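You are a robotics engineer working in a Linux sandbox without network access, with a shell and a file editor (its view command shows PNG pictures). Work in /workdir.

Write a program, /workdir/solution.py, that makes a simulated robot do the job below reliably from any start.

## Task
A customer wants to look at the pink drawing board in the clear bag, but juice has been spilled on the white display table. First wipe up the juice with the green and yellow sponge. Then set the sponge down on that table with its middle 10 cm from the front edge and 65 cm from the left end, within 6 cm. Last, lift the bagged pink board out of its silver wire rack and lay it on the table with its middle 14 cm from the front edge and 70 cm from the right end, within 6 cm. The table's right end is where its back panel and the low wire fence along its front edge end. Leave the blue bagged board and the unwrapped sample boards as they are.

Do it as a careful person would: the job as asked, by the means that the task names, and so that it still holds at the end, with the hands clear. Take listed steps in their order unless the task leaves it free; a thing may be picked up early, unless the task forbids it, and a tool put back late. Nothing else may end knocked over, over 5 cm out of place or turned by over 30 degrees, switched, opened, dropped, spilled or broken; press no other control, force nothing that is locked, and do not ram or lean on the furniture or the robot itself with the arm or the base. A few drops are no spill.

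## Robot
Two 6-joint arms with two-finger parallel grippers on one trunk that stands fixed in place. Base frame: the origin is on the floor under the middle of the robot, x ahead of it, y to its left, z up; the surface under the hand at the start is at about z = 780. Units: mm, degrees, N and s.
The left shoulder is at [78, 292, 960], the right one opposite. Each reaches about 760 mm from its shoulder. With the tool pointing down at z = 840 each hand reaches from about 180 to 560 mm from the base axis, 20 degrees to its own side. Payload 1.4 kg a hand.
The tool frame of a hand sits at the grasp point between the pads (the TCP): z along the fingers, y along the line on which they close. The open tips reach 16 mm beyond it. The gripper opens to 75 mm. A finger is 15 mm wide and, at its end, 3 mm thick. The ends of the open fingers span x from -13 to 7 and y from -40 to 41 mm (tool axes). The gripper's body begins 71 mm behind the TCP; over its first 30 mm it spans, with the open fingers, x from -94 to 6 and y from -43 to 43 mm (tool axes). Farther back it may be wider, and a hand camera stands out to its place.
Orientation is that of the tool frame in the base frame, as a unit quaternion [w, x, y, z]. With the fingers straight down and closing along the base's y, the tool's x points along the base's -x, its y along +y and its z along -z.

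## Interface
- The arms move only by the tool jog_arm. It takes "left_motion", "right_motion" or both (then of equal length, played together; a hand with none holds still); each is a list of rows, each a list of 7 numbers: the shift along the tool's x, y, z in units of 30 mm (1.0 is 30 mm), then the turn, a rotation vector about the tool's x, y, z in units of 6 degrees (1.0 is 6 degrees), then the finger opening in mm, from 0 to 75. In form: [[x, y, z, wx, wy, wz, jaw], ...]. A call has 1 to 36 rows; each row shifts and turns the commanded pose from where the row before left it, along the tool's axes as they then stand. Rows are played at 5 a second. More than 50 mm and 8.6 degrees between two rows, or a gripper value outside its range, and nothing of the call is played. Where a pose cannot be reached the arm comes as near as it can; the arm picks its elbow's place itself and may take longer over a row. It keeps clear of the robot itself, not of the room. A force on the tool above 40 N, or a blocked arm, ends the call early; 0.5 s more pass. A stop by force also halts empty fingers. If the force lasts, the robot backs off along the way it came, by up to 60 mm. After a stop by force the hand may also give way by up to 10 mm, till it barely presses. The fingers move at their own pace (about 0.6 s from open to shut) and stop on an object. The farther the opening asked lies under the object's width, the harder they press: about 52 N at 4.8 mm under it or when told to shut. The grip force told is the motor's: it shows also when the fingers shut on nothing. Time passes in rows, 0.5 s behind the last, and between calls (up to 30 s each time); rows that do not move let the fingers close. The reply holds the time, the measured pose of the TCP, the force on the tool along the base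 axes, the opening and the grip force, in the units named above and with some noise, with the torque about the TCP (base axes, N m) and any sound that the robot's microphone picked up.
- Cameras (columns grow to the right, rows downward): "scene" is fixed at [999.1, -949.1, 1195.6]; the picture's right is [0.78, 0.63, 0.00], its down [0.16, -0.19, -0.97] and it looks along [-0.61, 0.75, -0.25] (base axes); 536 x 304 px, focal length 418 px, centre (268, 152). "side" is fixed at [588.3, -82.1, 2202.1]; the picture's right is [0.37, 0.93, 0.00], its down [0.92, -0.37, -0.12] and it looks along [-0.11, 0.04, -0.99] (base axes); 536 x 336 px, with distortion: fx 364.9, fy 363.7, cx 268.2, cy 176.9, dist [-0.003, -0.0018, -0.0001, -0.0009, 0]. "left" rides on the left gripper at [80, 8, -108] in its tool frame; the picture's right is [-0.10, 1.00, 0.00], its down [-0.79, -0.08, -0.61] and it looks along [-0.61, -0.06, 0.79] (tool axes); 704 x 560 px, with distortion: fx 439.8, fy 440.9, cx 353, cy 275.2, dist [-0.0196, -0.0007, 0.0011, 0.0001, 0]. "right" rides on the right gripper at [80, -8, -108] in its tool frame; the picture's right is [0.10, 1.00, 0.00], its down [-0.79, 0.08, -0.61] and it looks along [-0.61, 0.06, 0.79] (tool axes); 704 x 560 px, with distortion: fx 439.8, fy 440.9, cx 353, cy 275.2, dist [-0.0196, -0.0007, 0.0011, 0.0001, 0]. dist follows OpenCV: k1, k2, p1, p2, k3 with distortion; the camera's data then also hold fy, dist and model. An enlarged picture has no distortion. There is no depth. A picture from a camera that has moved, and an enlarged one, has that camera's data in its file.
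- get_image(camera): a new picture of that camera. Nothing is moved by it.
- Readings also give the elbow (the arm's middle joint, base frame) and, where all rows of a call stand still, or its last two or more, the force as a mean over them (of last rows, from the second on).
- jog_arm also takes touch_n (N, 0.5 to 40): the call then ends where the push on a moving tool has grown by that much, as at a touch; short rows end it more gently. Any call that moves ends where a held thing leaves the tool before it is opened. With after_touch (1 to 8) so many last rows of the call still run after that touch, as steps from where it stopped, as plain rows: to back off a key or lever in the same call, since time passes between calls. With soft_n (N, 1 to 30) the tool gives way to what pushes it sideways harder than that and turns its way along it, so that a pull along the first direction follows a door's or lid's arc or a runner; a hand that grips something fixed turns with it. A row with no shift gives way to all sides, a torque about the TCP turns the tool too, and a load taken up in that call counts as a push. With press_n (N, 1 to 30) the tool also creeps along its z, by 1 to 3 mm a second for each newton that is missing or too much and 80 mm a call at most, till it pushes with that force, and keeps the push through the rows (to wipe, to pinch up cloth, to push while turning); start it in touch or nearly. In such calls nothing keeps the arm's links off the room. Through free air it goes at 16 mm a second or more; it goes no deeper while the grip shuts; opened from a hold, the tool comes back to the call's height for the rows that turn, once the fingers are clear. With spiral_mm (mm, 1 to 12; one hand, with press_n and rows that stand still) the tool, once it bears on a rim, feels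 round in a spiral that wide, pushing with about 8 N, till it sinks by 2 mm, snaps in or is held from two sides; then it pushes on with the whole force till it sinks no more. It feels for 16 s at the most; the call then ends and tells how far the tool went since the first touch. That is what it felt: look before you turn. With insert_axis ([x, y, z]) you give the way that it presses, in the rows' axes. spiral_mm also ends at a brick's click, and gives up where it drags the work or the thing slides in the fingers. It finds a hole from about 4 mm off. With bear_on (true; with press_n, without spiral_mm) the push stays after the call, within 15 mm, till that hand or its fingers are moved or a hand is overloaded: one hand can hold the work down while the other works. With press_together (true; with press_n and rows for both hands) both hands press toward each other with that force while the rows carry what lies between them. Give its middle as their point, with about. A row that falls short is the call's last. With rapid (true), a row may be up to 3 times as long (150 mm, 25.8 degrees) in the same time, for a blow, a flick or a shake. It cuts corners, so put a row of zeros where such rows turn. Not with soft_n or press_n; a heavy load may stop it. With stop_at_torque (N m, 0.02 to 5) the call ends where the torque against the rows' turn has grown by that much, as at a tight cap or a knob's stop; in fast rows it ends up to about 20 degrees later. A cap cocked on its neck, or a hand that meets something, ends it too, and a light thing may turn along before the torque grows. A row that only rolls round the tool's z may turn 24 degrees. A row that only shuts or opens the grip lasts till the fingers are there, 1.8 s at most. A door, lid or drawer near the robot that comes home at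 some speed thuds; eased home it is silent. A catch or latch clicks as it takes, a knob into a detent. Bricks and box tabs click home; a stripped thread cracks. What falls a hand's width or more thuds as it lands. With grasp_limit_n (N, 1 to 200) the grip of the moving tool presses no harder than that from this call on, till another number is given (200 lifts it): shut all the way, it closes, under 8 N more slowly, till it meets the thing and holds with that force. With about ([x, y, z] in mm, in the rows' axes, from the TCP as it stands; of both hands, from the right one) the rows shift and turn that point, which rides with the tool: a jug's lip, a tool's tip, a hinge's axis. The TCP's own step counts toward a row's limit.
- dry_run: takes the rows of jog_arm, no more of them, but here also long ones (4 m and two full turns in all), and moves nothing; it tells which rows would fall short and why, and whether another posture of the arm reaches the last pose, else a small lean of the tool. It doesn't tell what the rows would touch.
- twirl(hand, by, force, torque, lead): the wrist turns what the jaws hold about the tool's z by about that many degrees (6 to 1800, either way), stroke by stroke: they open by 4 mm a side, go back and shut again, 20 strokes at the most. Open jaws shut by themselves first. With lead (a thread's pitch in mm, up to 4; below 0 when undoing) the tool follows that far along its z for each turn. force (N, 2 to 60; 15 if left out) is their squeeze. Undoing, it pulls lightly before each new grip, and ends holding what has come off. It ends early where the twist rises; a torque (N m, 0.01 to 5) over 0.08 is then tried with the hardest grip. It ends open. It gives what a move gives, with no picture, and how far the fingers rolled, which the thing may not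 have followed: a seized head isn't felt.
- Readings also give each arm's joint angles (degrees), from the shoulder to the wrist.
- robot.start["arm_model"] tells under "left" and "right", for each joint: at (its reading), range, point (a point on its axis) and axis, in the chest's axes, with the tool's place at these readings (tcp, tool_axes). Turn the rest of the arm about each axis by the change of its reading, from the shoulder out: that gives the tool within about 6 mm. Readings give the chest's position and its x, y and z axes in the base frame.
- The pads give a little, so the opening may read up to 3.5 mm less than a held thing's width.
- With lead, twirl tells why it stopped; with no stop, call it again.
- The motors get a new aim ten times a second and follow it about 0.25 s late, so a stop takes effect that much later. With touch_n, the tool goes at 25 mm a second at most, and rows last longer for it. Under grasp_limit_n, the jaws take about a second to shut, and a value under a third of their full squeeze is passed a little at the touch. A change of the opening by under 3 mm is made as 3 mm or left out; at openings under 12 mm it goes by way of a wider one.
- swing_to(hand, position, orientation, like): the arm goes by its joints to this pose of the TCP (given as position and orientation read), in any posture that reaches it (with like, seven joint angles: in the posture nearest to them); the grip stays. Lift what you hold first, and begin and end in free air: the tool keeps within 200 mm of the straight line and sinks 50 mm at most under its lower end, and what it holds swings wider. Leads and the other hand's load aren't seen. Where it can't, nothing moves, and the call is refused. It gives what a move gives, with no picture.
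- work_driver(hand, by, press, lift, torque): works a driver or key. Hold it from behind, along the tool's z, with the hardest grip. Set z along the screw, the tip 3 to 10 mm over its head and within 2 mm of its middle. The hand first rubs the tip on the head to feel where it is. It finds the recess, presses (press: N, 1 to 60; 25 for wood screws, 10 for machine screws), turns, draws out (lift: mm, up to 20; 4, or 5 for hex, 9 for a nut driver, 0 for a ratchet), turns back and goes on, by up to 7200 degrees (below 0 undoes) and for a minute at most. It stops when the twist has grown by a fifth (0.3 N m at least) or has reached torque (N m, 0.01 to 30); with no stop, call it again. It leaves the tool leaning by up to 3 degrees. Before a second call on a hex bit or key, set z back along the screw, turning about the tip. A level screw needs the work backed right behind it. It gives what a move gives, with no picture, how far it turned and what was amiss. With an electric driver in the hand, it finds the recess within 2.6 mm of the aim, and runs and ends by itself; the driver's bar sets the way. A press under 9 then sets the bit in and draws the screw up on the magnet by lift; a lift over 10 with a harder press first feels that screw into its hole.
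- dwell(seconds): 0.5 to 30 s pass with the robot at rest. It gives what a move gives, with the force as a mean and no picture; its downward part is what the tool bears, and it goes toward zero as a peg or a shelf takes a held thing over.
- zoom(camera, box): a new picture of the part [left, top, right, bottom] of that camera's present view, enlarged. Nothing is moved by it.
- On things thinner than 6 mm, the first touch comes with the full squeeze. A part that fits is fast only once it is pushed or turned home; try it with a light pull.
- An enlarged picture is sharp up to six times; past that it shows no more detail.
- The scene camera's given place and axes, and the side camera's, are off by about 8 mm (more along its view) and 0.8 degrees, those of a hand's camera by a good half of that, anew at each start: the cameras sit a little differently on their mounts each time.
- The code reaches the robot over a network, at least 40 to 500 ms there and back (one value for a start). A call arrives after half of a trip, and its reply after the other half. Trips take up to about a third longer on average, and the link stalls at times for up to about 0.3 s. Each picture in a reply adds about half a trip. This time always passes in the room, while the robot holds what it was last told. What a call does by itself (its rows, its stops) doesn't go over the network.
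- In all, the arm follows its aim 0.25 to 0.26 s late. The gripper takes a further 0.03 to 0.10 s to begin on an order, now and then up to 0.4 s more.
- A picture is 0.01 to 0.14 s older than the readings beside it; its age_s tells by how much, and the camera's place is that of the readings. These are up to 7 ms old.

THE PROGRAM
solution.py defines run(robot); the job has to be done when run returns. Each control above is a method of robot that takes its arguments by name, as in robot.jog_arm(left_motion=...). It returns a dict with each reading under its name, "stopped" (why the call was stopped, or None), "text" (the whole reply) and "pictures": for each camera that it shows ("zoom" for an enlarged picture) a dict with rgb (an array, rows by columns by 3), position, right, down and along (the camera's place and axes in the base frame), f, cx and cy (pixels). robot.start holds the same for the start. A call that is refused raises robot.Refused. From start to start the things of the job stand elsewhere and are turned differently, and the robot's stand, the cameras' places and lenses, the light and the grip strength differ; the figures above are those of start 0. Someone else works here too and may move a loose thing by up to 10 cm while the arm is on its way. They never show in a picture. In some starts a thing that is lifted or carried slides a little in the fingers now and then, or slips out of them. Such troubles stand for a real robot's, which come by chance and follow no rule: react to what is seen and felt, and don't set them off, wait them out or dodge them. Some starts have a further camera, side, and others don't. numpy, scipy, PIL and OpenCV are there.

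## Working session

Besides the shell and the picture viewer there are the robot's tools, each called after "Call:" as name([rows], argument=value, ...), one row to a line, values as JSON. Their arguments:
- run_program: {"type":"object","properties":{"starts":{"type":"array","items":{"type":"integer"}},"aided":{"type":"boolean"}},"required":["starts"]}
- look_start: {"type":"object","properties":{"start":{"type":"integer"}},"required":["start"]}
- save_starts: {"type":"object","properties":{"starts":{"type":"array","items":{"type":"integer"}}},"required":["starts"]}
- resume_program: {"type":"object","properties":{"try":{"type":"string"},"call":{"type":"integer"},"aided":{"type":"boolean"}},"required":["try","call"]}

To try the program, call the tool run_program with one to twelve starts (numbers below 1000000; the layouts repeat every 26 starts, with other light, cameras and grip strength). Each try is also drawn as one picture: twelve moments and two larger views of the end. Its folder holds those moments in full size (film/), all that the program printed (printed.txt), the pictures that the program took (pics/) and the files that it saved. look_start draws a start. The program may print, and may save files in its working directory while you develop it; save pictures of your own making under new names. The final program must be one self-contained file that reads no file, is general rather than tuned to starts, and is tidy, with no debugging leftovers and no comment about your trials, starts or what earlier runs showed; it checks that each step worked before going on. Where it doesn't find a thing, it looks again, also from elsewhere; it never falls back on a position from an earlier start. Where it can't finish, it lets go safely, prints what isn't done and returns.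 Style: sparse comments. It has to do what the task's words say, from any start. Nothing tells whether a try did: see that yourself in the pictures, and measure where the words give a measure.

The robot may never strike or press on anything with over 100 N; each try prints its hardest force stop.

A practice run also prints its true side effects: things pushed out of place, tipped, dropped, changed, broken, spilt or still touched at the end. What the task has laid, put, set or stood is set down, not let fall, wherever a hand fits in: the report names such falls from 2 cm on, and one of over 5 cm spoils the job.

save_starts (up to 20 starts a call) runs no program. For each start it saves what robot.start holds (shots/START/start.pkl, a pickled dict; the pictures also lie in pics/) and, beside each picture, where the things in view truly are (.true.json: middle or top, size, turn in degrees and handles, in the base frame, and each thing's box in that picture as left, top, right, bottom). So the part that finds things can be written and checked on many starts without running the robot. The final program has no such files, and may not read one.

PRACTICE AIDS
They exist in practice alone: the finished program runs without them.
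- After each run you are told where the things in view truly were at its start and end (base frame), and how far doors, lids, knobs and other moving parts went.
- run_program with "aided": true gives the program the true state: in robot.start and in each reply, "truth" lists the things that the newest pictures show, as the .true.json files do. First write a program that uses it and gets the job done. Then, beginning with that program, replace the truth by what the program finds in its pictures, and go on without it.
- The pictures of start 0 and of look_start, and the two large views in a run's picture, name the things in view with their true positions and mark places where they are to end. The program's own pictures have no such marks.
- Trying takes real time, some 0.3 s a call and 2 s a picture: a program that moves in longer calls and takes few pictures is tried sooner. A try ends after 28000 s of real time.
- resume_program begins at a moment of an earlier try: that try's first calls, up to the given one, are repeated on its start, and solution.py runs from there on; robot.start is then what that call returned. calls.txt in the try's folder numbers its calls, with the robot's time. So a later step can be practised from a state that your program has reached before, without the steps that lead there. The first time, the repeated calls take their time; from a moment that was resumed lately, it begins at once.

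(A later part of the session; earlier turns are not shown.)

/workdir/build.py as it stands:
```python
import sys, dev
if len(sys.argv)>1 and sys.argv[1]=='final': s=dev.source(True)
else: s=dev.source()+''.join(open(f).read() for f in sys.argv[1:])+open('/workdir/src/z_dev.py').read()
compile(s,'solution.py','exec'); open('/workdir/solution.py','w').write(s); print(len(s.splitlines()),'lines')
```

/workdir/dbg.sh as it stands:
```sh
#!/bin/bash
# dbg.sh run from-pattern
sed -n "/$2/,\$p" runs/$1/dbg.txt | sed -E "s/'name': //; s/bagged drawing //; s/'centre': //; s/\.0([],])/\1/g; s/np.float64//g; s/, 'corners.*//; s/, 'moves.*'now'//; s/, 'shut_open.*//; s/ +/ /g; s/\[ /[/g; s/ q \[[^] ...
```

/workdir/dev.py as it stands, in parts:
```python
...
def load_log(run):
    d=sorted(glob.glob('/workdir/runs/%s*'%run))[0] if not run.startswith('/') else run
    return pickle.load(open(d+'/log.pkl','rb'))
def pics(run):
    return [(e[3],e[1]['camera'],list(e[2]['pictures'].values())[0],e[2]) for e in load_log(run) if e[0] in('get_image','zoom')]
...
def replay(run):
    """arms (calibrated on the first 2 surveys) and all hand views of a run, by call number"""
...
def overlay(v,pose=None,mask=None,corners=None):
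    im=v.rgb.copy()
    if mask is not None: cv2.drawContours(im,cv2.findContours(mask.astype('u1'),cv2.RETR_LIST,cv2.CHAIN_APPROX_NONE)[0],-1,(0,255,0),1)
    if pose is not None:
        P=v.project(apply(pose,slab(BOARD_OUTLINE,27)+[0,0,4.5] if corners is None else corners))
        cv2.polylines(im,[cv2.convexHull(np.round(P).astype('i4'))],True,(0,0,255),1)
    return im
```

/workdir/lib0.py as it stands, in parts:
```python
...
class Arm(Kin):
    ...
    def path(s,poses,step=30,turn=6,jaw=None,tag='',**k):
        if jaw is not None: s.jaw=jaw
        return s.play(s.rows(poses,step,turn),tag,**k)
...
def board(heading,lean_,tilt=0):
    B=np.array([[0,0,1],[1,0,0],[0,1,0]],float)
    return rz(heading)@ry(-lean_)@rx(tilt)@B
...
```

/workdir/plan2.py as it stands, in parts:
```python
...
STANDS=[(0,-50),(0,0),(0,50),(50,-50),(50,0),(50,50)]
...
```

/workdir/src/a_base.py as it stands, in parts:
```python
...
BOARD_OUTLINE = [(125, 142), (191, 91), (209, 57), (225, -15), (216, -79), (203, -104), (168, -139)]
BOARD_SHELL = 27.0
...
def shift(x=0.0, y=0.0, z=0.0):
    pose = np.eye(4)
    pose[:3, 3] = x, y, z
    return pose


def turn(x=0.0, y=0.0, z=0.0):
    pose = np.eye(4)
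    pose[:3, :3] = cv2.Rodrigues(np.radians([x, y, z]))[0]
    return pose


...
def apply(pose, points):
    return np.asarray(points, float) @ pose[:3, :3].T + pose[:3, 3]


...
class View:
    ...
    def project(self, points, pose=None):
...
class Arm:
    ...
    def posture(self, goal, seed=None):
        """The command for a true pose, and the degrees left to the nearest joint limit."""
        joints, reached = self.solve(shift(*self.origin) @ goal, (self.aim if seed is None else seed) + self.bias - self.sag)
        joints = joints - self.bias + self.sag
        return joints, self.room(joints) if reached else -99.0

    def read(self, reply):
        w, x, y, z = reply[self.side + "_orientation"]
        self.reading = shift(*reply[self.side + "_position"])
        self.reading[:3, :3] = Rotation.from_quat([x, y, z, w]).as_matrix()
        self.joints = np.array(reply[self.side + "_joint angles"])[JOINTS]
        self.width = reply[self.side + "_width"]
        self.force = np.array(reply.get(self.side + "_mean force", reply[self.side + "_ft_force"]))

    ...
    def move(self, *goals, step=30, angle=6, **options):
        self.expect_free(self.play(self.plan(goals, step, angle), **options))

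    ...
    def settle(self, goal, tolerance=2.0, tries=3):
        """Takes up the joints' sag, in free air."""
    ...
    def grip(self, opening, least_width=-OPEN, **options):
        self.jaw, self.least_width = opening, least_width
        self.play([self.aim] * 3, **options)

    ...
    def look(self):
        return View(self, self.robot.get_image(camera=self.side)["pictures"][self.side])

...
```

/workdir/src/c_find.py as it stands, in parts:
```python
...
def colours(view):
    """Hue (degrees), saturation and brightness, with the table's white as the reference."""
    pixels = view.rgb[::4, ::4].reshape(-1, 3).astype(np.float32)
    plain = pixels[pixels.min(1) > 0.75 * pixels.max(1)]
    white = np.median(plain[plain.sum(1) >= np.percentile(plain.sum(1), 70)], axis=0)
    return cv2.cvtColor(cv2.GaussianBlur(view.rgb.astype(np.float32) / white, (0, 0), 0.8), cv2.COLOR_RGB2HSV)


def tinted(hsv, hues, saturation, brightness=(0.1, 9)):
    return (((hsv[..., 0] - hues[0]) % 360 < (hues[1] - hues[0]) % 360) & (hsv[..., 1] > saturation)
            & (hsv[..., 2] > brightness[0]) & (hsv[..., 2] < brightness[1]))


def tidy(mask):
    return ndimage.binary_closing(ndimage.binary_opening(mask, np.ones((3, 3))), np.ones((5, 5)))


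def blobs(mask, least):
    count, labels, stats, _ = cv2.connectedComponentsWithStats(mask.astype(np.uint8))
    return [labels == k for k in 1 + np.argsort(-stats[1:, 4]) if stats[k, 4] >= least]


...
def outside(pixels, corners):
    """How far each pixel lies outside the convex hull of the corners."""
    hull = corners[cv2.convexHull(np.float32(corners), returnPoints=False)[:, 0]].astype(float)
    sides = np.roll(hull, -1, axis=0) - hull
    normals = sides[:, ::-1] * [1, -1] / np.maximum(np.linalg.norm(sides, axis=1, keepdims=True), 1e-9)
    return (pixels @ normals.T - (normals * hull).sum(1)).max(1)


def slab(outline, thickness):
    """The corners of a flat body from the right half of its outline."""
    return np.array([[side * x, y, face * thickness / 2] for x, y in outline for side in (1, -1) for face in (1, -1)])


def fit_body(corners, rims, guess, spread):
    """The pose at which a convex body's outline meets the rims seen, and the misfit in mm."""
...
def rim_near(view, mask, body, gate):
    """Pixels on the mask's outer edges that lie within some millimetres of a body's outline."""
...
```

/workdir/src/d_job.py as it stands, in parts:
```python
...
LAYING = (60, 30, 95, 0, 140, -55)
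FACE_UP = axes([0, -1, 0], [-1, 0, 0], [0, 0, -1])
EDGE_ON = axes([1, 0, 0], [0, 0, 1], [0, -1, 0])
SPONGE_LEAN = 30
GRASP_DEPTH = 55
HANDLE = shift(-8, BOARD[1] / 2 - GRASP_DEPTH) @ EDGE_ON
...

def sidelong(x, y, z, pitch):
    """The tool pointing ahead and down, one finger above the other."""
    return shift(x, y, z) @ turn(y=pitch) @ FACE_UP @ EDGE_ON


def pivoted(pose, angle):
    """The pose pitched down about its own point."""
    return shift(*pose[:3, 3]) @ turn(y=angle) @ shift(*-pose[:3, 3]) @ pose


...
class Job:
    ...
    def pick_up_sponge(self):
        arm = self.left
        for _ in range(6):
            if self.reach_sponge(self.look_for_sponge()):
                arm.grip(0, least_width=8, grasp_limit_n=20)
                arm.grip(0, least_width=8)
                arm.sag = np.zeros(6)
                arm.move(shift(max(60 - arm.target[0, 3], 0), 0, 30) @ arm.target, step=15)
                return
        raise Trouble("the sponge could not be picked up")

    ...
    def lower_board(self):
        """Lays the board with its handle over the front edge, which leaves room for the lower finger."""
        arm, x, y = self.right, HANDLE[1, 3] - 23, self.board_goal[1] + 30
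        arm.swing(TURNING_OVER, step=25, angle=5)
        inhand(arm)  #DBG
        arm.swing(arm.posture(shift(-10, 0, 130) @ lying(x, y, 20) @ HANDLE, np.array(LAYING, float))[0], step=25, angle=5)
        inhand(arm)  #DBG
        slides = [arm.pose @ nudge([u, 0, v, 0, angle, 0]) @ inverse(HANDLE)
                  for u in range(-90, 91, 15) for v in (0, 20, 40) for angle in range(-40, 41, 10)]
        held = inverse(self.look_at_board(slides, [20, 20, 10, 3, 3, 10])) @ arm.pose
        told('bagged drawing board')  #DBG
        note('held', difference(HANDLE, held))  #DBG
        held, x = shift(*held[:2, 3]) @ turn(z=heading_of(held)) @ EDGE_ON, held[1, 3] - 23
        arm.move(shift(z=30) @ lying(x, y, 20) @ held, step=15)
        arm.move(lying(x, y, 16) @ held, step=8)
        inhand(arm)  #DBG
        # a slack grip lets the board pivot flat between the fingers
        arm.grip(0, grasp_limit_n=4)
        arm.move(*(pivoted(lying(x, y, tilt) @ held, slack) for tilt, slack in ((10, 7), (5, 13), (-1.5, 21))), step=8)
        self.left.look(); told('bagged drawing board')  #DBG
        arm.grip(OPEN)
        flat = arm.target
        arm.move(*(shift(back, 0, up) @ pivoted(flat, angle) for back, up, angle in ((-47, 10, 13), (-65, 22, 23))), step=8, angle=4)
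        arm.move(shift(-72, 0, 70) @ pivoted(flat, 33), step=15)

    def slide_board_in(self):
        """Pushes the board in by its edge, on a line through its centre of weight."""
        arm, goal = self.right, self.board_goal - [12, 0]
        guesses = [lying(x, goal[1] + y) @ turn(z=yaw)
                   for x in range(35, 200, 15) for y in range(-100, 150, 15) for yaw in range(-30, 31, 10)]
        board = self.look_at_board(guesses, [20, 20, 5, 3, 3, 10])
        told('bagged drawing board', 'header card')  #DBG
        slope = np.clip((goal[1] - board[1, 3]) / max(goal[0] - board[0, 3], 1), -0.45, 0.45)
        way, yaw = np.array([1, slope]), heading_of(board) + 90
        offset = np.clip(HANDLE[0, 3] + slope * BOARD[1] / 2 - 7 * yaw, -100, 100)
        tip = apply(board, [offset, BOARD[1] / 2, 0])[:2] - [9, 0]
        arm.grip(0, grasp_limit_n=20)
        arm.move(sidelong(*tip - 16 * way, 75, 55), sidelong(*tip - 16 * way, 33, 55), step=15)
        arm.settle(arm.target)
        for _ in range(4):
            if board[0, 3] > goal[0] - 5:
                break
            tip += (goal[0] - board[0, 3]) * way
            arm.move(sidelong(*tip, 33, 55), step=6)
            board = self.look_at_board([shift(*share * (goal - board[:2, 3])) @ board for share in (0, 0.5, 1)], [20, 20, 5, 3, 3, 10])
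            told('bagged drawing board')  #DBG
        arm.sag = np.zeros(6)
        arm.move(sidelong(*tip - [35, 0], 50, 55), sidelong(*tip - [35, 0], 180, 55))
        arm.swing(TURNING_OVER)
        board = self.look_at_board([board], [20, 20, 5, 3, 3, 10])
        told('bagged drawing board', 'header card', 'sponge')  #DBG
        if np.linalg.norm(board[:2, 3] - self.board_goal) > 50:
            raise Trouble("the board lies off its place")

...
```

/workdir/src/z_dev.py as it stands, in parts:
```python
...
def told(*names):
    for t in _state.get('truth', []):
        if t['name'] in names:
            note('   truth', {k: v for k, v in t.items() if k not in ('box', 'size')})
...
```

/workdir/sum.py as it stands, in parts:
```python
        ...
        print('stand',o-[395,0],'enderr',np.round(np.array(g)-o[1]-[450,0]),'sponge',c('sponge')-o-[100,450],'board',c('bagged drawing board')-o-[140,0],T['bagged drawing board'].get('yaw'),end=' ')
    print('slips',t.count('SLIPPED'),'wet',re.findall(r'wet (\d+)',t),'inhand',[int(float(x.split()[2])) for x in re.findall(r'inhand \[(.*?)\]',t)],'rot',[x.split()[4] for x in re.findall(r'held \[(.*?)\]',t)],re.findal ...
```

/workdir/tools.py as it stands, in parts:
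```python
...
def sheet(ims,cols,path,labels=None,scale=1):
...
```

```bash
cd /workdir && python - <<'E'
s=open('src/d_job.py').read()
def rep(a,b):
    global s
    assert s.count(a)==1,a
    s=s.replace(a,b)
rep("GRASP_DEPTH = 55","GRASP_DEPTH = 45")
rep("grasp_limit_n=20)\n                arm.grip(0, least_width=8)","grasp_limit_n=12)\n                arm.grip(0, least_width=8)")
rep('''def sidelong(x, y, z, pitch):
    """The tool pointing ahead and down, one finger above the other."""
    return shift(x, y, z) @ turn(y=pitch) @ FACE_UP @ EDGE_ON
''','''def poking(x, y, z):
    """The shut fingers with their tips at a point, one above the other."""
    return shift(x, y, z) @ turn(z=25) @ turn(y=50) @ FACE_UP @ EDGE_ON @ shift(z=-16)
''')
rep("self.right, HANDLE[1, 3] - 23, self.board_goal[1] + 30","self.right, HANDLE[1, 3] - 19, self.board_goal[1] + 22")
rep("held[1, 3] - 23","held[1, 3] - 19")
rep("((10, 7), (5, 13), (-1.5, 21))","((10, 9), (5, 17), (0, 25))")
rep('''        flat = arm.target
        arm.move(*(shift(back, 0, up) @ pivoted(flat, angle) for back, up, angle in ((-47, 10, 13), (-65, 22, 23))), step=8, angle=4)
        arm.move(shift(-72, 0, 70) @ pivoted(flat, 33), step=15)
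''','''        flat = shift(z=-4) @ arm.target
        arm.settle(flat, tries=2)
        self.left.look(); told('bagged drawing board')  #DBG
        arm.move(*(shift(back, 0, up) @ pivoted(flat, angle) for back, up, angle in ((-20, 5, 4), (-40, 14, 12), (-55, 28, 21))),
                 step=8, angle=4)
        arm.sag = np.zeros(6)
        arm.move(shift(-62, 0, 70) @ pivoted(flat, 28), step=15)
''')
rep("max(goal[0] - board[0, 3], 1), -0.45, 0.45)","max(goal[0] - board[0, 3], 1), -0.35, 0.35)")
rep("- 7 * yaw, -100, 100)","- 5 * yaw, -75, 75)")
rep("BOARD[1] / 2, 0])[:2] - [9, 0]","BOARD[1] / 2, 0])[:2]")
rep("arm.move(sidelong(*tip - 16 * way, 75, 55), sidelong(*tip - 16 * way, 33, 55), step=15)","arm.move(poking(*tip - 20 * way, 62), poking(*tip - 20 * way, 20), step=15)")
rep("arm.move(sidelong(*tip, 33, 55), step=6)","arm.move(poking(*tip, 20), step=6)")
rep("arm.move(sidelong(*tip - [35, 0], 50, 55), sidelong(*tip - [35, 0], 180, 55))","arm.move(poking(*tip - [35, 10], 37), poking(*tip - [35, 40], 150))")
open('src/d_job.py','w').write(s)
E
cat > /tmp/p4.py <<'E'
import sys; sys.path.insert(0,'/workdir')
from plan2 import *
for dx,dy in STANDS:
    R.origin=np.array([395+dx,dy,780.])
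    print(dx,dy,[ (lambda q,r:(round(r),round(q[2])))(*R.posture(poking(*p),np.array(LAYING,float))) for p in ((-90,150,62),(-90,150,20),(-10,125,20),(-45,85,150),(-90,-60,20),(0,-40,20))])
E
python /tmp/p4.py; python build.py; python - <<'E'
s=open('/workdir/sum.py').read()
s=s.replace("'stops',len(","'leant',re.findall(r'leant.*?(\\d+) N',t),'drag',[int(float(x)) for x in re.findall(r\"centre': \\[(\\S+),\",t[t.find(\"grasp_limit_n': 4}\"):]) ][:3],'stops',len(")
open('/workdir/sum.py','w').write(s)
E
```

```text
0 -50 [(60, 105), (60, 107), (57, 106), (59, 109), (17, 158), (34, 141)]
0 0 [(59, 88), (59, 91), (60, 91), (60, 95), (28, 147), (43, 132)]
0 50 [(56, 68), (58, 71), (62, 73), (53, 79), (39, 136), (52, 121)]
50 -50 [(62, 100), (62, 103), (52, 98), (53, 103), (24, 151), (38, 132)]
50 0 [(62, 84), (62, 86), (55, 83), (56, 89), (33, 142), (43, 123)]
50 50 [(57, 63), (59, 66), (57, 63), (53, 72), (44, 131), (47, 113)]
925 lines
```

Call:
run_program(starts=[8,10,1,15,3,7,11,12,16,17,18,19], aided=true)

```text
start 8: the program ran to its end; ended at 203 s after 128 calls; force stops 0; side effects: board front is still touched; picture: runs/017_start8/film.png
truly, at the start (base frame, mm): sponge middle [442.0, 285.0, 796.0]; display table front top [535.0, 400.0, 780.0], turned -90.0 degrees; bagged drawing board middle [418.0, -422.0, 908.0], turned -90.0 degrees
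truly, at the end (base frame, mm): sponge middle [499.0, 452.0, 796.0]; display table front top [535.0, 400.0, 780.0], turned -90.0 degrees; bagged drawing board middle [479.0, 43.0, 937.0], turned 92.0 degrees; header card middle [475.0, 265.0, 957.0], turned to -86.8 degrees (shut 0.0, open 90.0); small gift box lid middle [770.0, -25.0, 848.0], turned -86.0 degrees; small gift box middle [770.0, -25.0, 819.0], turned -86.0 degrees
truly, parts that move: header card turns from 0 (shut) to 90 (open) degrees: 14.2 at the start, -87.3 to 14.7 on the way, -86.8 at the end; eraser slider slides from 0 (shut) to 250 (open) mm: 0 at the start, 0 to 0 on the way, 0 at the end; doodle pad slider slides from 0 (shut) to 126 (open) mm: 0 at the start, 0 to 0 on the way, 0 at the end

    ~~~~~~~~~~~~~^^
  File "solution.py", line 872, in lay_board
    self.lower_board()
    ~~~~~~~~~~~~~~~~^^
  File "solution.py", line 820, in lower_board
    held = inverse(self.look_at_board(slides, [20, 20, 10, 3, 3, 10])) @ arm.pose
                   ~~~~~~~~~~~~~~~~~~^^^^^^^^^^^^^^^^^^^^^^^^^^^^^^^^
  File "solution.py", line 809, in look_at_board
    return first((find_board([view], guesses, spread) for view in self.left.looks(OVER_BOARD)), "the board")
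  File "solution.py", line 610, in first
    raise Trouble(missing + " was not found")
<run_path>.Trouble: the board was not found

start 10: the program ran to its end; ended at 190 s after 117 calls; force stops 0; side effects: none; picture: runs/017_start10/film.png
truly, at the start (base frame, mm): sponge middle [489.0, 256.0, 796.0]; display table front top [535.0, 400.0, 780.0], turned -90.0 degrees; bagged drawing board middle [418.0, -422.0, 908.0], turned -90.0 degrees
truly, at the end (base frame, mm): sponge middle [500.0, 449.0, 796.0]; display table front top [535.0, 400.0, 780.0], turned -90.0 degrees; bagged drawing board middle [525.0, 36.0, 798.0], turned 90.0 degrees
truly, parts that move: header card turns from 0 (shut) to 90 (open) degrees: 14.2 at the start, -69 to 14.9 on the way, 0.8 at the end; eraser slider slides from 0 (shut) to 250 (open) mm: 0 at the start, 0 to 0 on the way, 0 at the end; doodle pad slider slides from 0 (shut) to 126 (open) mm: 0 at the start, 0 to 0 on the way, 0 at the end; eighth counting bead slides from 0 (shut) to 49 (open) mm: 0 at the start, 0 to 0 on the way, 0 at the end

start 1: the program ran to its end; ended at 213 s after 121 calls; force stops 0; side effects: none; picture: runs/017_start1/film.png
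truly, at the start (base frame, mm): sponge middle [478.0, 265.0, 796.0]; display table front top [585.0, 400.0, 780.0], turned -90.0 degrees; bagged drawing board middle [468.0, -422.0, 908.0], turned -90.0 degrees
truly, at the end (base frame, mm): sponge middle [548.0, 447.0, 796.0]; display table front top [585.0, 400.0, 780.0], turned -90.0 degrees; bagged drawing board middle [574.0, 23.0, 798.0], turned 89.0 degrees
truly, parts that move: header card turns from 0 (shut) to 90 (open) degrees: 14.2 at the start, -85.5 to 38.2 on the way, 0.8 at the end; eraser slider slides from 0 (shut) to 250 (open) mm: 0 at the start, 0 to 0 on the way, 0 at the end; doodle pad slider slides from 0 (shut) to 126 (open) mm: 0 at the start, 0 to 0 on the way, 0 at the end; eighth counting bead slides from 0 (shut) to 49 (open) mm: 0 at the start, 0 to 0 on the way, 0 at the end

start 15: the program ran to its end; ended at 231 s after 134 calls; force stops 0; side effects: none; picture: runs/017_start15/film.png
truly, at the start (base frame, mm): sponge middle [437.0, 287.0, 796.0]; display table front top [535.0, 400.0, 780.0], turned -90.0 degrees; bagged drawing board middle [418.0, -422.0, 908.0], turned -90.0 degrees
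truly, at the end (base frame, mm): sponge middle [502.0, 453.0, 796.0]; display table front top [535.0, 400.0, 780.0], turned -90.0 degrees; bagged drawing board middle [527.0, 29.0, 798.0], turned 91.0 degrees
truly, parts that move: header card turns from 0 (shut) to 90 (open) degrees: 14.2 at the start, -84 to 14.2 on the way, 0.8 at the end; eraser slider slides from 0 (shut) to 250 (open) mm: 0 at the start, 0 to 0 on the way, 0 at the end; doodle pad slider slides from 0 (shut) to 126 (open) mm: 0 at the start, 0 to 0 on the way, 0 at the end; eighth counting bead slides from 0 (shut) to 49 (open) mm: 0 at the start, 0 to 0 on the way, 0 at the end; seventh counting bead slides from 0 (shut) to 49 (open) mm: 0 at the start, 0 to 0 on the way, 0 at the end; sixth counting bead slides from 0 (shut) to 49 (open) mm: 0 at the start, 0 to 0 on the way, 0 at the end

start 3: the program ran to its end; ended at 195 s after 118 calls; force stops 0; side effects: none; picture: runs/017_start3/film.png
truly, at the start (base frame, mm): sponge middle [435.0, 353.0, 796.0]; display table front top [535.0, 450.0, 780.0], turned -90.0 degrees; bagged drawing board middle [418.0, -372.0, 908.0], turned -90.0 degrees; three-hoop board rack middle [583.0, -416.0, 864.0], turned -90.0 degrees; small gift box lid middle [770.0, 25.0, 848.0], turned -86.0 degrees; small gift box middle [770.0, 25.0, 819.0], turned -86.0 degrees; carded letter set middle [406.0, -58.0, 524.0], turned -90.0 degrees; carded letter set middle [393.0, -54.0, 524.0], turned -90.0 degrees; carded letter set middle [381.0, -50.0, 524.0], turned -90.0 degrees; carded letter set middle [368.0, -58.0, 524.0], turned -90.0 degrees; carded letter set middle [356.0, -54.0, 524.0], turned -90.0 degrees; carded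 letter set middle [343.0, -50.0, 524.0], turned -90.0 degrees; header card middle [421.0, -624.0, 922.0], turned to 14.2 degrees (shut 0.0, open 90.0)
truly, at the end (base frame, mm): sponge middle [502.0, 496.0, 796.0]; display table front top [535.0, 450.0, 780.0], turned -90.0 degrees; bagged drawing board middle [526.0, 68.0, 798.0], turned 89.0 degrees
truly, parts that move: header card turns from 0 (shut) to 90 (open) degrees: 14.2 at the start, -73.8 to 16.4 on the way, 0.8 at the end; eraser slider slides from 0 (shut) to 250 (open) mm: 0 at the start, 0 to 0 on the way, 0 at the end; doodle pad slider slides from 0 (shut) to 126 (open) mm: 0 at the start, 0 to 0 on the way, 0 at the end; eighth counting bead slides from 0 (shut) to 49 (open) mm: 0 at the start, 0 to 0 on the way, 0 at the end; seventh counting bead slides from 0 (shut) to 49 (open) mm: 0 at the start, 0 to 0 on the way, 0 at the end

start 7: the program ran to its end; ended at 214 s after 132 calls; force stops 0; side effects: none; picture: runs/017_start7/film.png
truly, at the start (base frame, mm): sponge middle [476.0, 465.0, 796.0]; display table front top [535.0, 450.0, 780.0], turned -90.0 degrees; bagged drawing board middle [419.0, -380.0, 908.0], turned -90.0 degrees; three-hoop board rack middle [585.0, -416.0, 864.0], turned -89.0 degrees; small gift box lid middle [770.0, 25.0, 848.0], turned -86.0 degrees; small gift box middle [770.0, 25.0, 819.0], turned -86.0 degrees; carded letter set middle [406.0, -58.0, 524.0], turned -90.0 degrees; carded letter set middle [393.0, -54.0, 524.0], turned -90.0 degrees; carded letter set middle [381.0, -50.0, 524.0], turned -90.0 degrees; carded letter set middle [368.0, -58.0, 524.0], turned -90.0 degrees; carded letter set middle [356.0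, -54.0, 524.0], turned -90.0 degrees; carded letter set middle [343.0, -50.0, 524.0], turned -90.0 degrees; header card middle [425.0, -632.0, 921.0], turned to 13.8 degrees (shut 0.0, open 90.0)
truly, at the end (base frame, mm): sponge middle [495.0, 496.0, 796.0]; display table front top [535.0, 450.0, 780.0], turned -90.0 degrees; bagged drawing board middle [524.0, 75.0, 798.0], turned 89.0 degrees
truly, parts that move: header card turns from 0 (shut) to 90 (open) degrees: 13.8 at the start, -67.3 to 13.8 on the way, 0.8 at the end; eraser slider slides from 0 (shut) to 250 (open) mm: 0 at the start, 0 to 0 on the way, 0 at the end; doodle pad slider slides from 0 (shut) to 126 (open) mm: 0 at the start, 0 to 0 on the way, 0 at the end

start 11: the program ran to its end; ended at 147 s after 72 calls; force stops 0; side effects: sponge was laid on the spill, not wiped over it; picture: runs/017_start11/film.png
truly, at the start (base frame, mm): sponge middle [438.0, 474.0, 796.0]; display table front top [535.0, 450.0, 780.0], turned -90.0 degrees; bagged drawing board middle [418.0, -372.0, 908.0], turned -90.0 degrees; three-hoop board rack middle [583.0, -416.0, 864.0], turned -90.0 degrees; small gift box lid middle [770.0, 25.0, 848.0], turned -86.0 degrees; small gift box middle [770.0, 25.0, 819.0], turned -86.0 degrees; carded letter set middle [406.0, -58.0, 524.0], turned -90.0 degrees; carded letter set middle [393.0, -54.0, 524.0], turned -90.0 degrees; carded letter set middle [381.0, -50.0, 524.0], turned -90.0 degrees; carded letter set middle [368.0, -58.0, 524.0], turned -90.0 degrees; carded letter set middle [356.0, -54.0, 524.0], turned -90.0 degrees; carded letter set middle [343.0, -50.0, 524.0], turned -90.0 degrees; header card middle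 [421.0, -624.0, 922.0], turned to 14.2 degrees (shut 0.0, open 90.0)
truly, at the end (base frame, mm): sponge middle [438.0, 474.0, 796.0]; display table front top [535.0, 450.0, 780.0], turned -90.0 degrees; bagged drawing board middle [418.0, -372.0, 908.0], turned -90.0 degrees; header card middle [421.0, -624.0, 922.0], turned to 14.2 degrees (shut 0.0, open 90.0)
truly, parts that move: header card turns from 0 (shut) to 90 (open) degrees: 14.2 at the start, 14.2 to 14.2 on the way, 14.2 at the end; eraser slider slides from 0 (shut) to 250 (open) mm: 0 at the start, 0 to 0 on the way, 0 at the end
self.with_sponge(lambda: self.strokes(wet))
    ~~~~~~~~~~~~~~~~^^^^^^^^^^^^^^^^^^^^^^^^^^^
  File "solution.py", line 712, in with_sponge
    self.pick_up_sponge()
    ~~~~~~~~~~~~~~~~~~~^^
  File "solution.py", line 693, in pick_up_sponge
    if self.reach_sponge(self.look_for_sponge()):
                         ~~~~~~~~~~~~~~~~~~~~^^
  File "solution.py", line 652, in look_for_sponge
    return first(map(find_sponge, self.left.looks(OVER_TABLE)), "the sponge")
  File "solution.py", line 610, in first
    raise Trouble(missing + " was not found")
<run_path>.Trouble: the sponge was not found

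start 12: the program ran to its end; ended at 221 s after 132 calls; force stops 0; side effects: none; picture: runs/017_start12/film.png
truly, at the start (base frame, mm): sponge middle [484.0, 416.0, 796.0]; display table front top [535.0, 450.0, 780.0], turned -90.0 degrees; bagged drawing board middle [418.0, -372.0, 908.0], turned -90.0 degrees; three-hoop board rack middle [583.0, -416.0, 864.0], turned -90.0 degrees; small gift box lid middle [770.0, 25.0, 848.0], turned -86.0 degrees; small gift box middle [770.0, 25.0, 819.0], turned -86.0 degrees; carded letter set middle [406.0, -58.0, 524.0], turned -90.0 degrees; carded letter set middle [393.0, -54.0, 524.0], turned -90.0 degrees; carded letter set middle [381.0, -50.0, 524.0], turned -90.0 degrees; carded letter set middle [368.0, -58.0, 524.0], turned -90.0 degrees; carded letter set middle [356.0, -54.0, 524.0], turned -90.0 degrees; header card middle [421.0, -624.0, 922.0], turned to 14.2 degrees (shut 0.0, open 90.0); carded letter set middle [343.0, -50.0, 524.0], turned -90.0 degrees
truly, at the end (base frame, mm): sponge middle [499.0, 502.0, 796.0]; display table front top [535.0, 450.0, 780.0], turned -90.0 degrees; bagged drawing board middle [525.0, 81.0, 798.0], turned 89.0 degrees
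truly, parts that move: header card turns from 0 (shut) to 90 (open) degrees: 14.2 at the start, -69.4 to 16.2 on the way, 0.8 at the end; eraser slider slides from 0 (shut) to 250 (open) mm: 0 at the start, 0 to 0 on the way, 0 at the end; doodle pad slider slides from 0 (shut) to 126 (open) mm: 0 at the start, 0 to 0 on the way, 0 at the end

start 16: the program ran to its end; ended at 225 s after 121 calls; force stops 0; side effects: none; picture: runs/017_start16/film.png
truly, at the start (base frame, mm): sponge middle [545.0, 333.0, 796.0]; display table front top [585.0, 350.0, 780.0], turned -90.0 degrees; bagged drawing board middle [468.0, -472.0, 908.0], turned -90.0 degrees
truly, at the end (base frame, mm): sponge middle [546.0, 403.0, 796.0]; display table front top [585.0, 350.0, 780.0], turned -90.0 degrees; bagged drawing board middle [574.0, -26.0, 798.0], turned 90.0 degrees
truly, parts that move: header card turns from 0 (shut) to 90 (open) degrees: 14.2 at the start, -67.8 to 31.9 on the way, 0.8 at the end; eraser slider slides from 0 (shut) to 250 (open) mm: 0 at the start, 0 to 0 on the way, 0 at the end; doodle pad slider slides from 0 (shut) to 126 (open) mm: 0 at the start, 0 to 0 on the way, 0 at the end; eighth counting bead slides from 0 (shut) to 49 (open) mm: 0 at the start, 0 to 0 on the way, 0 at the end

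start 17: the program ran to its end; ended at 204 s after 116 calls; force stops 0; side effects: none; picture: runs/017_start17/film.png
truly, at the start (base frame, mm): sponge middle [495.0, 359.0, 796.0]; display table front top [535.0, 400.0, 780.0], turned -90.0 degrees; bagged drawing board middle [418.0, -422.0, 908.0], turned -90.0 degrees
truly, at the end (base frame, mm): sponge middle [506.0, 448.0, 796.0]; display table front top [535.0, 400.0, 780.0], turned -90.0 degrees; bagged drawing board middle [525.0, 26.0, 798.0], turned 89.0 degrees
truly, parts that move: header card turns from 0 (shut) to 90 (open) degrees: 14.2 at the start, -62.8 to 24.6 on the way, 0.8 at the end; eraser slider slides from 0 (shut) to 250 (open) mm: 0 at the start, 0 to 0 on the way, 0 at the end; doodle pad slider slides from 0 (shut) to 126 (open) mm: 0 at the start, 0 to 0 on the way, 0 at the end

start 18: the program ran to its end; ended at 213 s after 132 calls; force stops 0; side effects: none; picture: runs/017_start18/film.png
truly, at the start (base frame, mm): sponge middle [462.0, 313.0, 796.0]; display table front top [535.0, 400.0, 780.0], turned -90.0 degrees; bagged drawing board middle [418.0, -422.0, 908.0], turned -90.0 degrees; three-hoop board rack middle [583.0, -466.0, 864.0], turned -90.0 degrees; header card middle [421.0, -674.0, 922.0], turned to 14.2 degrees (shut 0.0, open 90.0); small gift box lid middle [770.0, -25.0, 848.0], turned -86.0 degrees; small gift box middle [770.0, -25.0, 819.0], turned -86.0 degrees; carded letter set middle [406.0, -108.0, 524.0], turned -90.0 degrees; carded letter set middle [393.0, -104.0, 524.0], turned -90.0 degrees; carded letter set middle [381.0, -100.0, 524.0], turned -90.0 degrees; carded letter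 set middle [368.0, -108.0, 524.0], turned -90.0 degrees; carded letter set middle [356.0, -104.0, 524.0], turned -90.0 degrees
truly, at the end (base frame, mm): sponge middle [499.0, 452.0, 796.0]; display table front top [535.0, 400.0, 780.0], turned -90.0 degrees; bagged drawing board middle [523.0, 29.0, 798.0], turned 90.0 degrees
truly, parts that move: header card turns from 0 (shut) to 90 (open) degrees: 14.2 at the start, -67.8 to 15.4 on the way, 0.8 at the end; eraser slider slides from 0 (shut) to 250 (open) mm: 0 at the start, 0 to 0 on the way, 0 at the end; doodle pad slider slides from 0 (shut) to 126 (open) mm: 0 at the start, 0 to 0 on the way, 0 at the end; eighth counting bead slides from 0 (shut) to 49 (open) mm: 0 at the start, 0 to 0 on the way, 0 at the end; seventh counting bead slides from 0 (shut) to 49 (open) mm: 0 at the start, 0 to 0 on the way, 0 at the end; fifth counting bead slides from 0 (shut) to 49 (open) mm: 0 at the start, 0 to 0 on the way, 0 at the end

start 19: the program ran to its end; ended at 209 s after 135 calls; force stops 0; side effects: none; picture: runs/017_start19/film.png
truly, at the start (base frame, mm): sponge middle [439.0, 331.0, 796.0]; display table front top [535.0, 350.0, 780.0], turned -90.0 degrees; bagged drawing board middle [418.0, -472.0, 908.0], turned -90.0 degrees
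truly, at the end (base frame, mm): sponge middle [501.0, 400.0, 796.0]; display table front top [535.0, 350.0, 780.0], turned -90.0 degrees; bagged drawing board middle [525.0, -22.0, 798.0], turned 90.0 degrees
truly, parts that move: header card turns from 0 (shut) to 90 (open) degrees: 14.2 at the start, -75.2 to 39.5 on the way, 0.8 at the end; eraser slider slides from 0 (shut) to 250 (open) mm: 0 at the start, 0 to 0 on the way, 0 at the end; doodle pad slider slides from 0 (shut) to 126 (open) mm: 0 at the start, 0 to 0 on the way, 0 at the end
```

```bash
cd /workdir && python sum.py 017 | sed "s/'//g"; ./dbg.sh 017_start8 "grasp_limit_n.: 200" 150 | grep "board \[\|inhand"| tail -9; grep -h "sponge" runs/017_start11/dbg.txt | head -4 | cut -c1-200; python -c "
from dev import *
A=[p for p in pics('017_start8') if p[1]=='left'][-6:-4]
B=[p for p in pics('017_start11') if p[1]=='left'][-9:-6]
sheet([p[2]['rgb'] for p in A+B],3,'/workdir/view/a.png',[p[0] for p in A+B],0.7)
"
```

```text
1 cost [27.2, 24.9] stand [50.  0.] enderr [-4.  3.] sponge [ 3. -3.] board [-11.  23.] 89.0 slips 0 wet [0] inhand [94, 95, 93, 91, 91, 91, 91] rot [-4.2] [] leant [] drag [536, 533, 531] stops 0
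3 cost [20.1, 20.9] stand [ 0. 50.] enderr [-4.  2.] sponge [ 7. -4.] board [-9. 18.] 89.0 slips 0 wet [0] inhand [98, 98, 98, 96, 95, 96, 94] rot [-1.] [] leant [] drag [484, 482, 478] stops 0
7 cost [21.7, 31.5, 64.2] stand [ 0. 50.] enderr [2. 8.] sponge [ 0. -4.] board [-11.  25.] 89.0 slips 0 wet [0] inhand [107, 108, 108, 109, 108, 117, 118] rot [-1.6] [] leant [] drag [486, 484, 478] stops 0
8 cost [72.2, 80.2, 151.3, 218.8] stand [0. 0.] enderr [ 5. 24.] sponge [4. 2.] board [-56.  43.] 92.0 slips 0 wet [0] inhand [89, 89, 93, 89, 92, 95] rot [] [the board was not found] leant [] drag [] stops 0
10 cost [28.6, 16.5] stand [0. 0.] enderr [ 1. 16.] sponge [ 5. -1.] board [-10.  36.] 90.0 slips 0 wet [0] inhand [99, 100, 136, 134, 122, 125, 123] rot [-22.4] [] leant [] drag [519, 519, 518] stops 0
11 cost [19.2, 19.4, 44.7] stand [ 0. 50.] enderr [1. 1.] sponge [-57. -26.] board [-117. -422.] -90.0 slips 0 wet [] inhand [] rot [] [the sponge was not found] leant [] drag [] stops 0
12 cost [19.2, 19.7, 42.8] stand [ 0. 50.] enderr [ 0. 14.] sponge [4. 2.] board [-10.  31.] 89.0 slips 0 wet [0] inhand [109, 110, 114, 115, 112, 118, 118] rot [-0.3] [] leant [] drag [489, 487, 483] stops 0
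15 cost [41.7, 52.0, 112.8] stand [0. 0.] enderr [4. 2.] sponge [7. 3.] board [-8. 29.] 91.0 slips 0 wet [0] inhand [93, 93, 92, 88, 87, 86, 91] rot [-9.2] [] leant [] drag [497, 494, 494] stops 0
16 cost [43.9, 32.9] stand [ 50. -50.] enderr [3. 3.] sponge [1. 3.] board [-11.  24.] 90.0 slips 0 wet [0] inhand [95, 111, 109, 107, 109, 104, 103] rot [-10.4] [] leant [] drag [559, 558, 558] stops 0
17 cost [18.5, 21.6] stand [0. 0.] enderr [-1.  8.] sponge [11. -2.] board [-10.  26.] 89.0 slips 0 wet [0] inhand [113, 114, 113, 115, 111, 114, 114] rot [-0.4] [] leant [] drag [487, 484, 482] stops 0
18 cost [19.5, 23.6, 45.3] stand [0. 0.] enderr [-3. 11.] sponge [4. 2.] board [-12.  29.] 90.0 slips 0 wet [0] inhand [105, 105, 105, 106, 106, 114, 114] rot [0.7] [] leant [] drag [485, 481, 477] stops 0
19 cost [20.3, 23.2, 60.9] stand [  0. -50.] enderr [ 1. 12.] sponge [6. 0.] board [-10.  28.] 90.0 slips 0 wet [0] inhand [92, 93, 92, 91, 94, 100, 98] rot [-0.5] [] leant [] drag [485, 479, 479] stops 0
[112] inhand [2.2 15.1 89.2] w 35.3 [427, -366, 1126] -92.0 144 [1021, 1231]
[114] inhand [-9.1 13.1 92.7] w 35.3 [476, -196, 1201] -6.0 94 [932, 1470]
[116] inhand [0.3 2.9 95.3] w 35.3 [479, 43, 938] 92.0 25 [848, 1028]
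[118] board [87.1 41.9 160.8] axes [3.6 -57.2 0.6] [-24.6 -2. -51.7] misfit 4.8 score 0.69
[120] board [90.5 39.5 156.8] axes [1.2 -57.3 -0.5] [-26.6 -0.1 -50.8] misfit 5.4 score 0.61
[122] board [87. 42.3 161.9] axes [3.5 -57.2 0.7] [-24.8 -2.2 -51.6] misfit 5.3 score 0.76
[124] board [92.4 39.7 118. ] axes [2.8 -57.2 -2.6] [-18.2 1.5 -54.3] misfit 5.5 score 0.24
[126] board [88.5 43.2 160.3] axes [2.4 -57.2 1.4] [-25.5 -2.3 -51.3] misfit 5.9 score 0.7
[128] board [105.9 27.4 122.2] axes [6.9 -56.2 -8.8] [-25.2 4.9 -51.2] misfit 6.5 score 0.21
[56] sponge []
[58] sponge []
[60] sponge []
[62] sponge []
```

View /workdir/view/a.png

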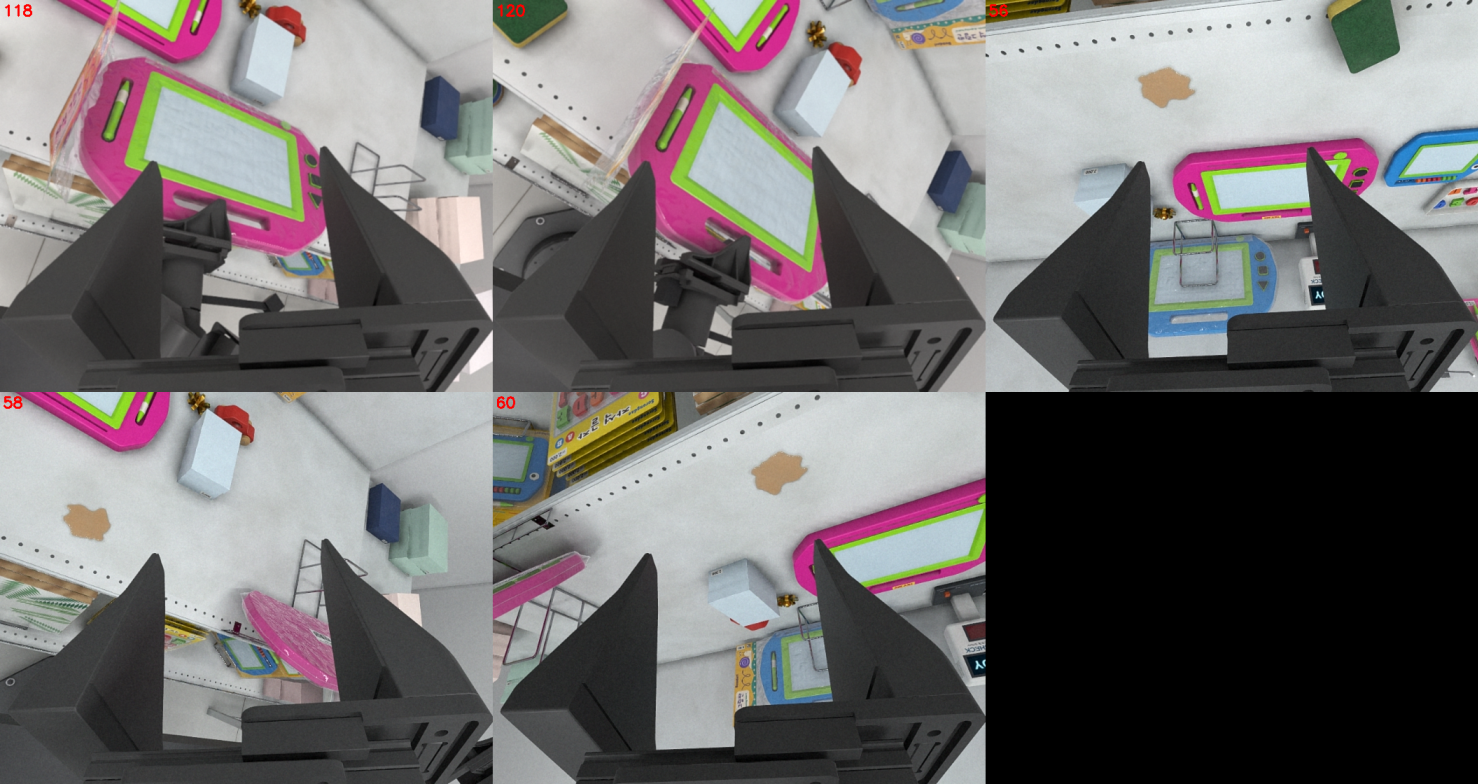

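```bash
cd /workdir && for s in 10 16; do ./dbg.sh 017_start$s "grasp_limit_n.: 200" 150 | grep "right play\|inhand\|held\|board \["| head -17 | sed -E 's/ err \[[^]]*\]//; s/right play//'; done; python -c "
from dev import *
A=[p for p in pics('017_start10') if p[1]=='right'][-7:-3]
B=[p for p in pics('017_start16') if p[1]=='right'][-7:-3]
sheet([p[2]['rgb'] for p in A+B],4,'/workdir/view/a.png',[p[0] for p in A+B],0.55)
"
```

```text
[77]  3 {'grasp_limit_n': 200} p [-30.9 -426.2 209.6] F [-1.8 -0.1 1.7] w 35.4 
[78] inhand [5.7 2.3 99.4] w 35.4 [418, -422, 908] -90.0 128 [782, 1033]
[79]  6 p [-25.2 -416.8 249.6] F [1.5 -1.6 -5.2] w 35.4 
[80] inhand [5.3 0.2 100.1] w 35.4 [419, -411, 945] -91.0 126 [813, 1078]
[81]  7 p [-21.1 -392.4 350.8] F [-1.9 0.8 -5.9] w 35.4 
[82] inhand [-3.5 1.2 136.2] w 35.4 [446, -394, 1020] -94.0 129 [889, 1150]
[83]  5 p [-40.4 -375.4 409.1] F [1.4 -1.6 -3.7] w 35.4 
[84] inhand [-4. 3.4 134.3] w 35.4 [450, -378, 1103] -96.0 143 [1002, 1204]
[85]  19 p [11. -205.9 462.6] F [-2.4 -2.1 -7.9] w 35.4 
[86] inhand [53.8 4.6 122.2] w 35.4 [474, -201, 1132] 1.0 93 [872, 1391]
[87]  21 p [-12.6 51.4 202.4] F [0.1 -2.2 -2.8] w 35.1 
[88] inhand [55.2 3.1 125. ] w 35.1 [497, -1, 926] 73.0 25 [814, 1037]
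[90] board [102.3 2.3 149.4] axes [-16.3 -54.1 9.4] [-25.3 -1.3 -51.4] misfit 1.8 score 0.74
[90] held [3. 2. -35.1 0.2 -22.4 0.3]
[91]  6 p [-0.8 39.2 129.5] F [-0.5 0.4 0. ] w 35.1 
[92]  7 p [-2.9 43.4 94.1] F [-1.2 -0.9 2. ] w 35.1 
[93] inhand [58.8 -3.4 123. ] w 35.1 [527, 39, 836] 90.0 15 [780, 891]
[77]  3 {'grasp_limit_n': 200} p [-36.2 -479.9 209.8] F [-1.4 0. 1.7] w 35.3 
[78] inhand [-5.6 2.4 95.6] w 35.3 [468, -472, 908] -90.0 129 [783, 1033]
[79]  6 p [-29.1 -467.5 249.8] F [-0.8 -1.2 -4.5] w 35.3 
[80] inhand [-8.1 -1.5 111.6] w 35.3 [478, -460, 931] -92.0 125 [799, 1064]
[81]  7 p [-24. -447. 348.2] F [1.2 -2.6 -2.1] w 35.3 
[82] inhand [-8.2 0.5 109.7] w 35.3 [486, -442, 1033] -92.0 128 [906, 1160]
[83]  5 p [-41.9 -430.3 407.7] F [4.8 -3.2 1.3] w 35.3 
[84] inhand [-4.4 4.4 107. ] w 35.3 [490, -424, 1113] -94.0 142 [1003, 1223]
[85]  19 p [-51.5 -204.3 470.8] F [0.7 1.2 -3.1] w 35.3 
[86] inhand [13.5 4.1 109.2] w 35.3 [484, -202, 1168] -4.0 94 [897, 1440]
[87]  21 p [-15.2 -13. 201.1] F [-0.8 -1.4 -1.3] w 35.3 
[88] inhand [26.9 -7.5 104.6] w 35.3 [542, -46, 927] 85.0 27 [819, 1035]
[90] board [96.8 -42.7 151.3] axes [-5.1 -56.6 7. ] [-26.6 -3.9 -50.6] misfit 4.6 score 0.48
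[92] board [98. -41.7 146.6] axes [-4.6 -56.9 4.4] [-26.6 -1.8 -50.7] misfit 4.4 score 0.45
[94] board [96.1 -44.4 150.1] axes [-5.3 -56.6 7.1] [-26.5 -3.9 -50.7] misfit 3.5 score 0.72
[94] held [-6.6 4.2 -24.9 1.1 -10.4 1. ]
[95]  7 p [-2.1 -12.2 125.7] F [1.4 4.2 -3. ] w 35.3 
```

View /workdir/view/a.png

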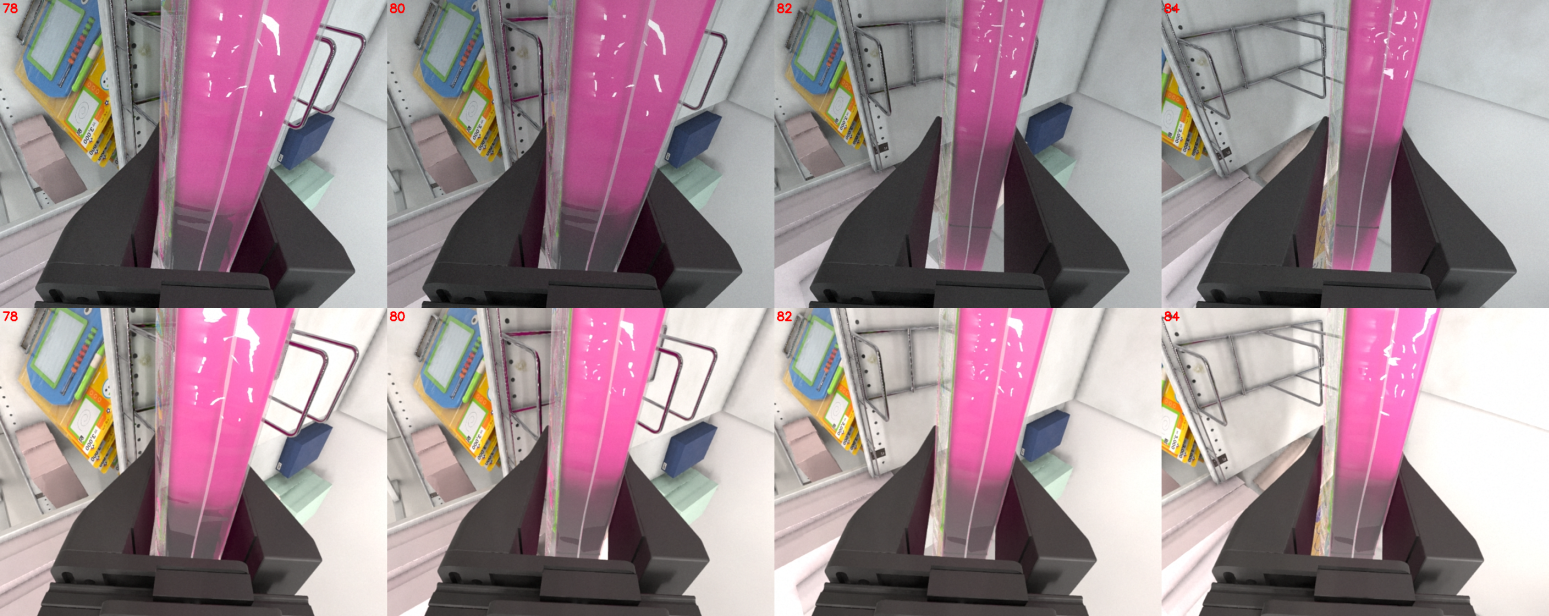

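```bash
cd /workdir && cat > /tmp/h1.py <<'E'
import sys; sys.path.insert(0,'/workdir')
from dev import *
import cv2
ims=[]
for run,n,n0 in (('017_start8',118,None),('017_start16',90,None)):
    arms,V,T=replay(run); v=V[n]; t=T[n]['bagged drawing board']; c=np.array(t['centre'])-[arms['left'].origin[0],0,780]
    g=[shift(*c)@turn(z=t['yaw']-90)@turn(y=t['tilt'])@FACE_UP]
    corners=slab(BOARD_OUTLINE,BOARD_SHELL)+[0,0,4.5]; mask=tidy(tinted(colours(v),(300,352),0.25)); pose=g[0]
    for gate in(35,12):
        px=rim_near(v,mask,apply(pose,corners),gate); pose,m=fit_body(corners,[(v,px)],pose,np.array([20,20,10,3,3,10.]))
    d=outside(px,v.project(apply(pose,corners))); print(m,np.percentile(d,[10,30,50,70,90]))
    im=overlay(v,pose)
    for p in px: cv2.circle(im,tuple(int(x) for x in p),1,(0,255,0),-1)
    ims.append(im)
sheet(ims,2,'/workdir/view/a.png',[1,2],1.0)
def edge_width(view):
    band=blobs(tidy(tinted(colours(view),(300,352),0.25))[:200],2000)
    return np.median([np.ptp(np.flatnonzero(row)) for row in band[0] if row.any()]) if band else 1
class P:
    def __init__(s,p): s.rgb=p['rgb']
for d in sorted(glob.glob('/workdir/runs/01[67]*')):
    L=load_log(d); k=[e[3] for e in L[1:] if e[0]=='jog_arm' and e[1].get('grasp_limit_n')==200]
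    if not k: continue
    w=np.array([edge_width(P(p[2])) for p in pics(d) if p[1]=='right' and p[0]>k[0]])
    print(d[-11:],w[0],(53 if '016_' in d else 63)*(w[0]/w[1:]-1))
E
python /tmp/h1.py
```

```text
5.204718374320203 [-8.7 -2.7 -0.7  0.2  3. ]
4.415789595216705 [-5.2 -3.4 -0.6 -0.   0.8]
016_start10 288.0 [ 0.   0.5  0.6  0.4 41.2 -0.2]
016_start14 239.0 [0.6 7.6 7.6 9.1 8.5 8.6]
/016_start3 197.0 [ 0.   0.   0.  -1.1 -1.7 -5.8]
/016_start8 215.0 [ 0.  -0.1 -0.1  0.5  0.  -0.2]
/017_start1 264.5 [24.2 29.3 29.1 29.6 19.1 22. ]
017_start10 225.0 [ 0.  46.5 46.  16.2 15.5 15.8]
017_start12 246.0 [13.7 29.2 29.2 29.8 26.8 22.9]
017_start15 182.0 [ 2.   3.3  3.3  2.1 -9.   0.7]
017_start16 189.0 [ 1.2 16.4 16.4 13.3  7.5 11. ]
017_start17 226.0 [11.3 12.5 12.3 12.5 11.9 11.5]
017_start18 222.5 [15.1 24.6 24.3 24.9 18.   7.1]
017_start19 214.0 [ 9.9  9.9  9.9 10.1  9.3  9.1]
/017_start3 181.0 [ 0.2  0.3  0.3  0.3 -2.  -4.5]
/017_start7 244.5 [13.3 13.6 13.3 12.5  7.   5.8]
/017_start8 225.5 [15.5 22.6 22.6 22.1 20.1]
```

```bash
cd /workdir && cp view/a.png view/b.png && cat > /tmp/h2.py <<'E'
import sys; sys.path.insert(0,'/workdir')
from dev import *
import cv2
class P:
    def __init__(s,p): s.rgb=p['rgb']
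ims=[]
for run in ('017_start1','017_start12','017_start18'):
    L=load_log(run); k=[e[3] for e in L[1:] if e[0]=='jog_arm' and e[1].get('grasp_limit_n')==200]
    for p in [p for p in pics(run) if p[1]=='right' and p[0]>k[0]][:3]:
        v=P(p[2]); m=tidy(tinted(colours(v),(300,352),0.25)); im=v.rgb.copy()
        cv2.drawContours(im,cv2.findContours(m.astype('u1'),cv2.RETR_LIST,cv2.CHAIN_APPROX_NONE)[0],-1,(0,255,0),1); ims.append(im[:400,150:650])
sheet(ims,3,'/workdir/view/a.png',list(range(9)),0.75)
E
python /tmp/h2.py
```

```text
(no output)
```

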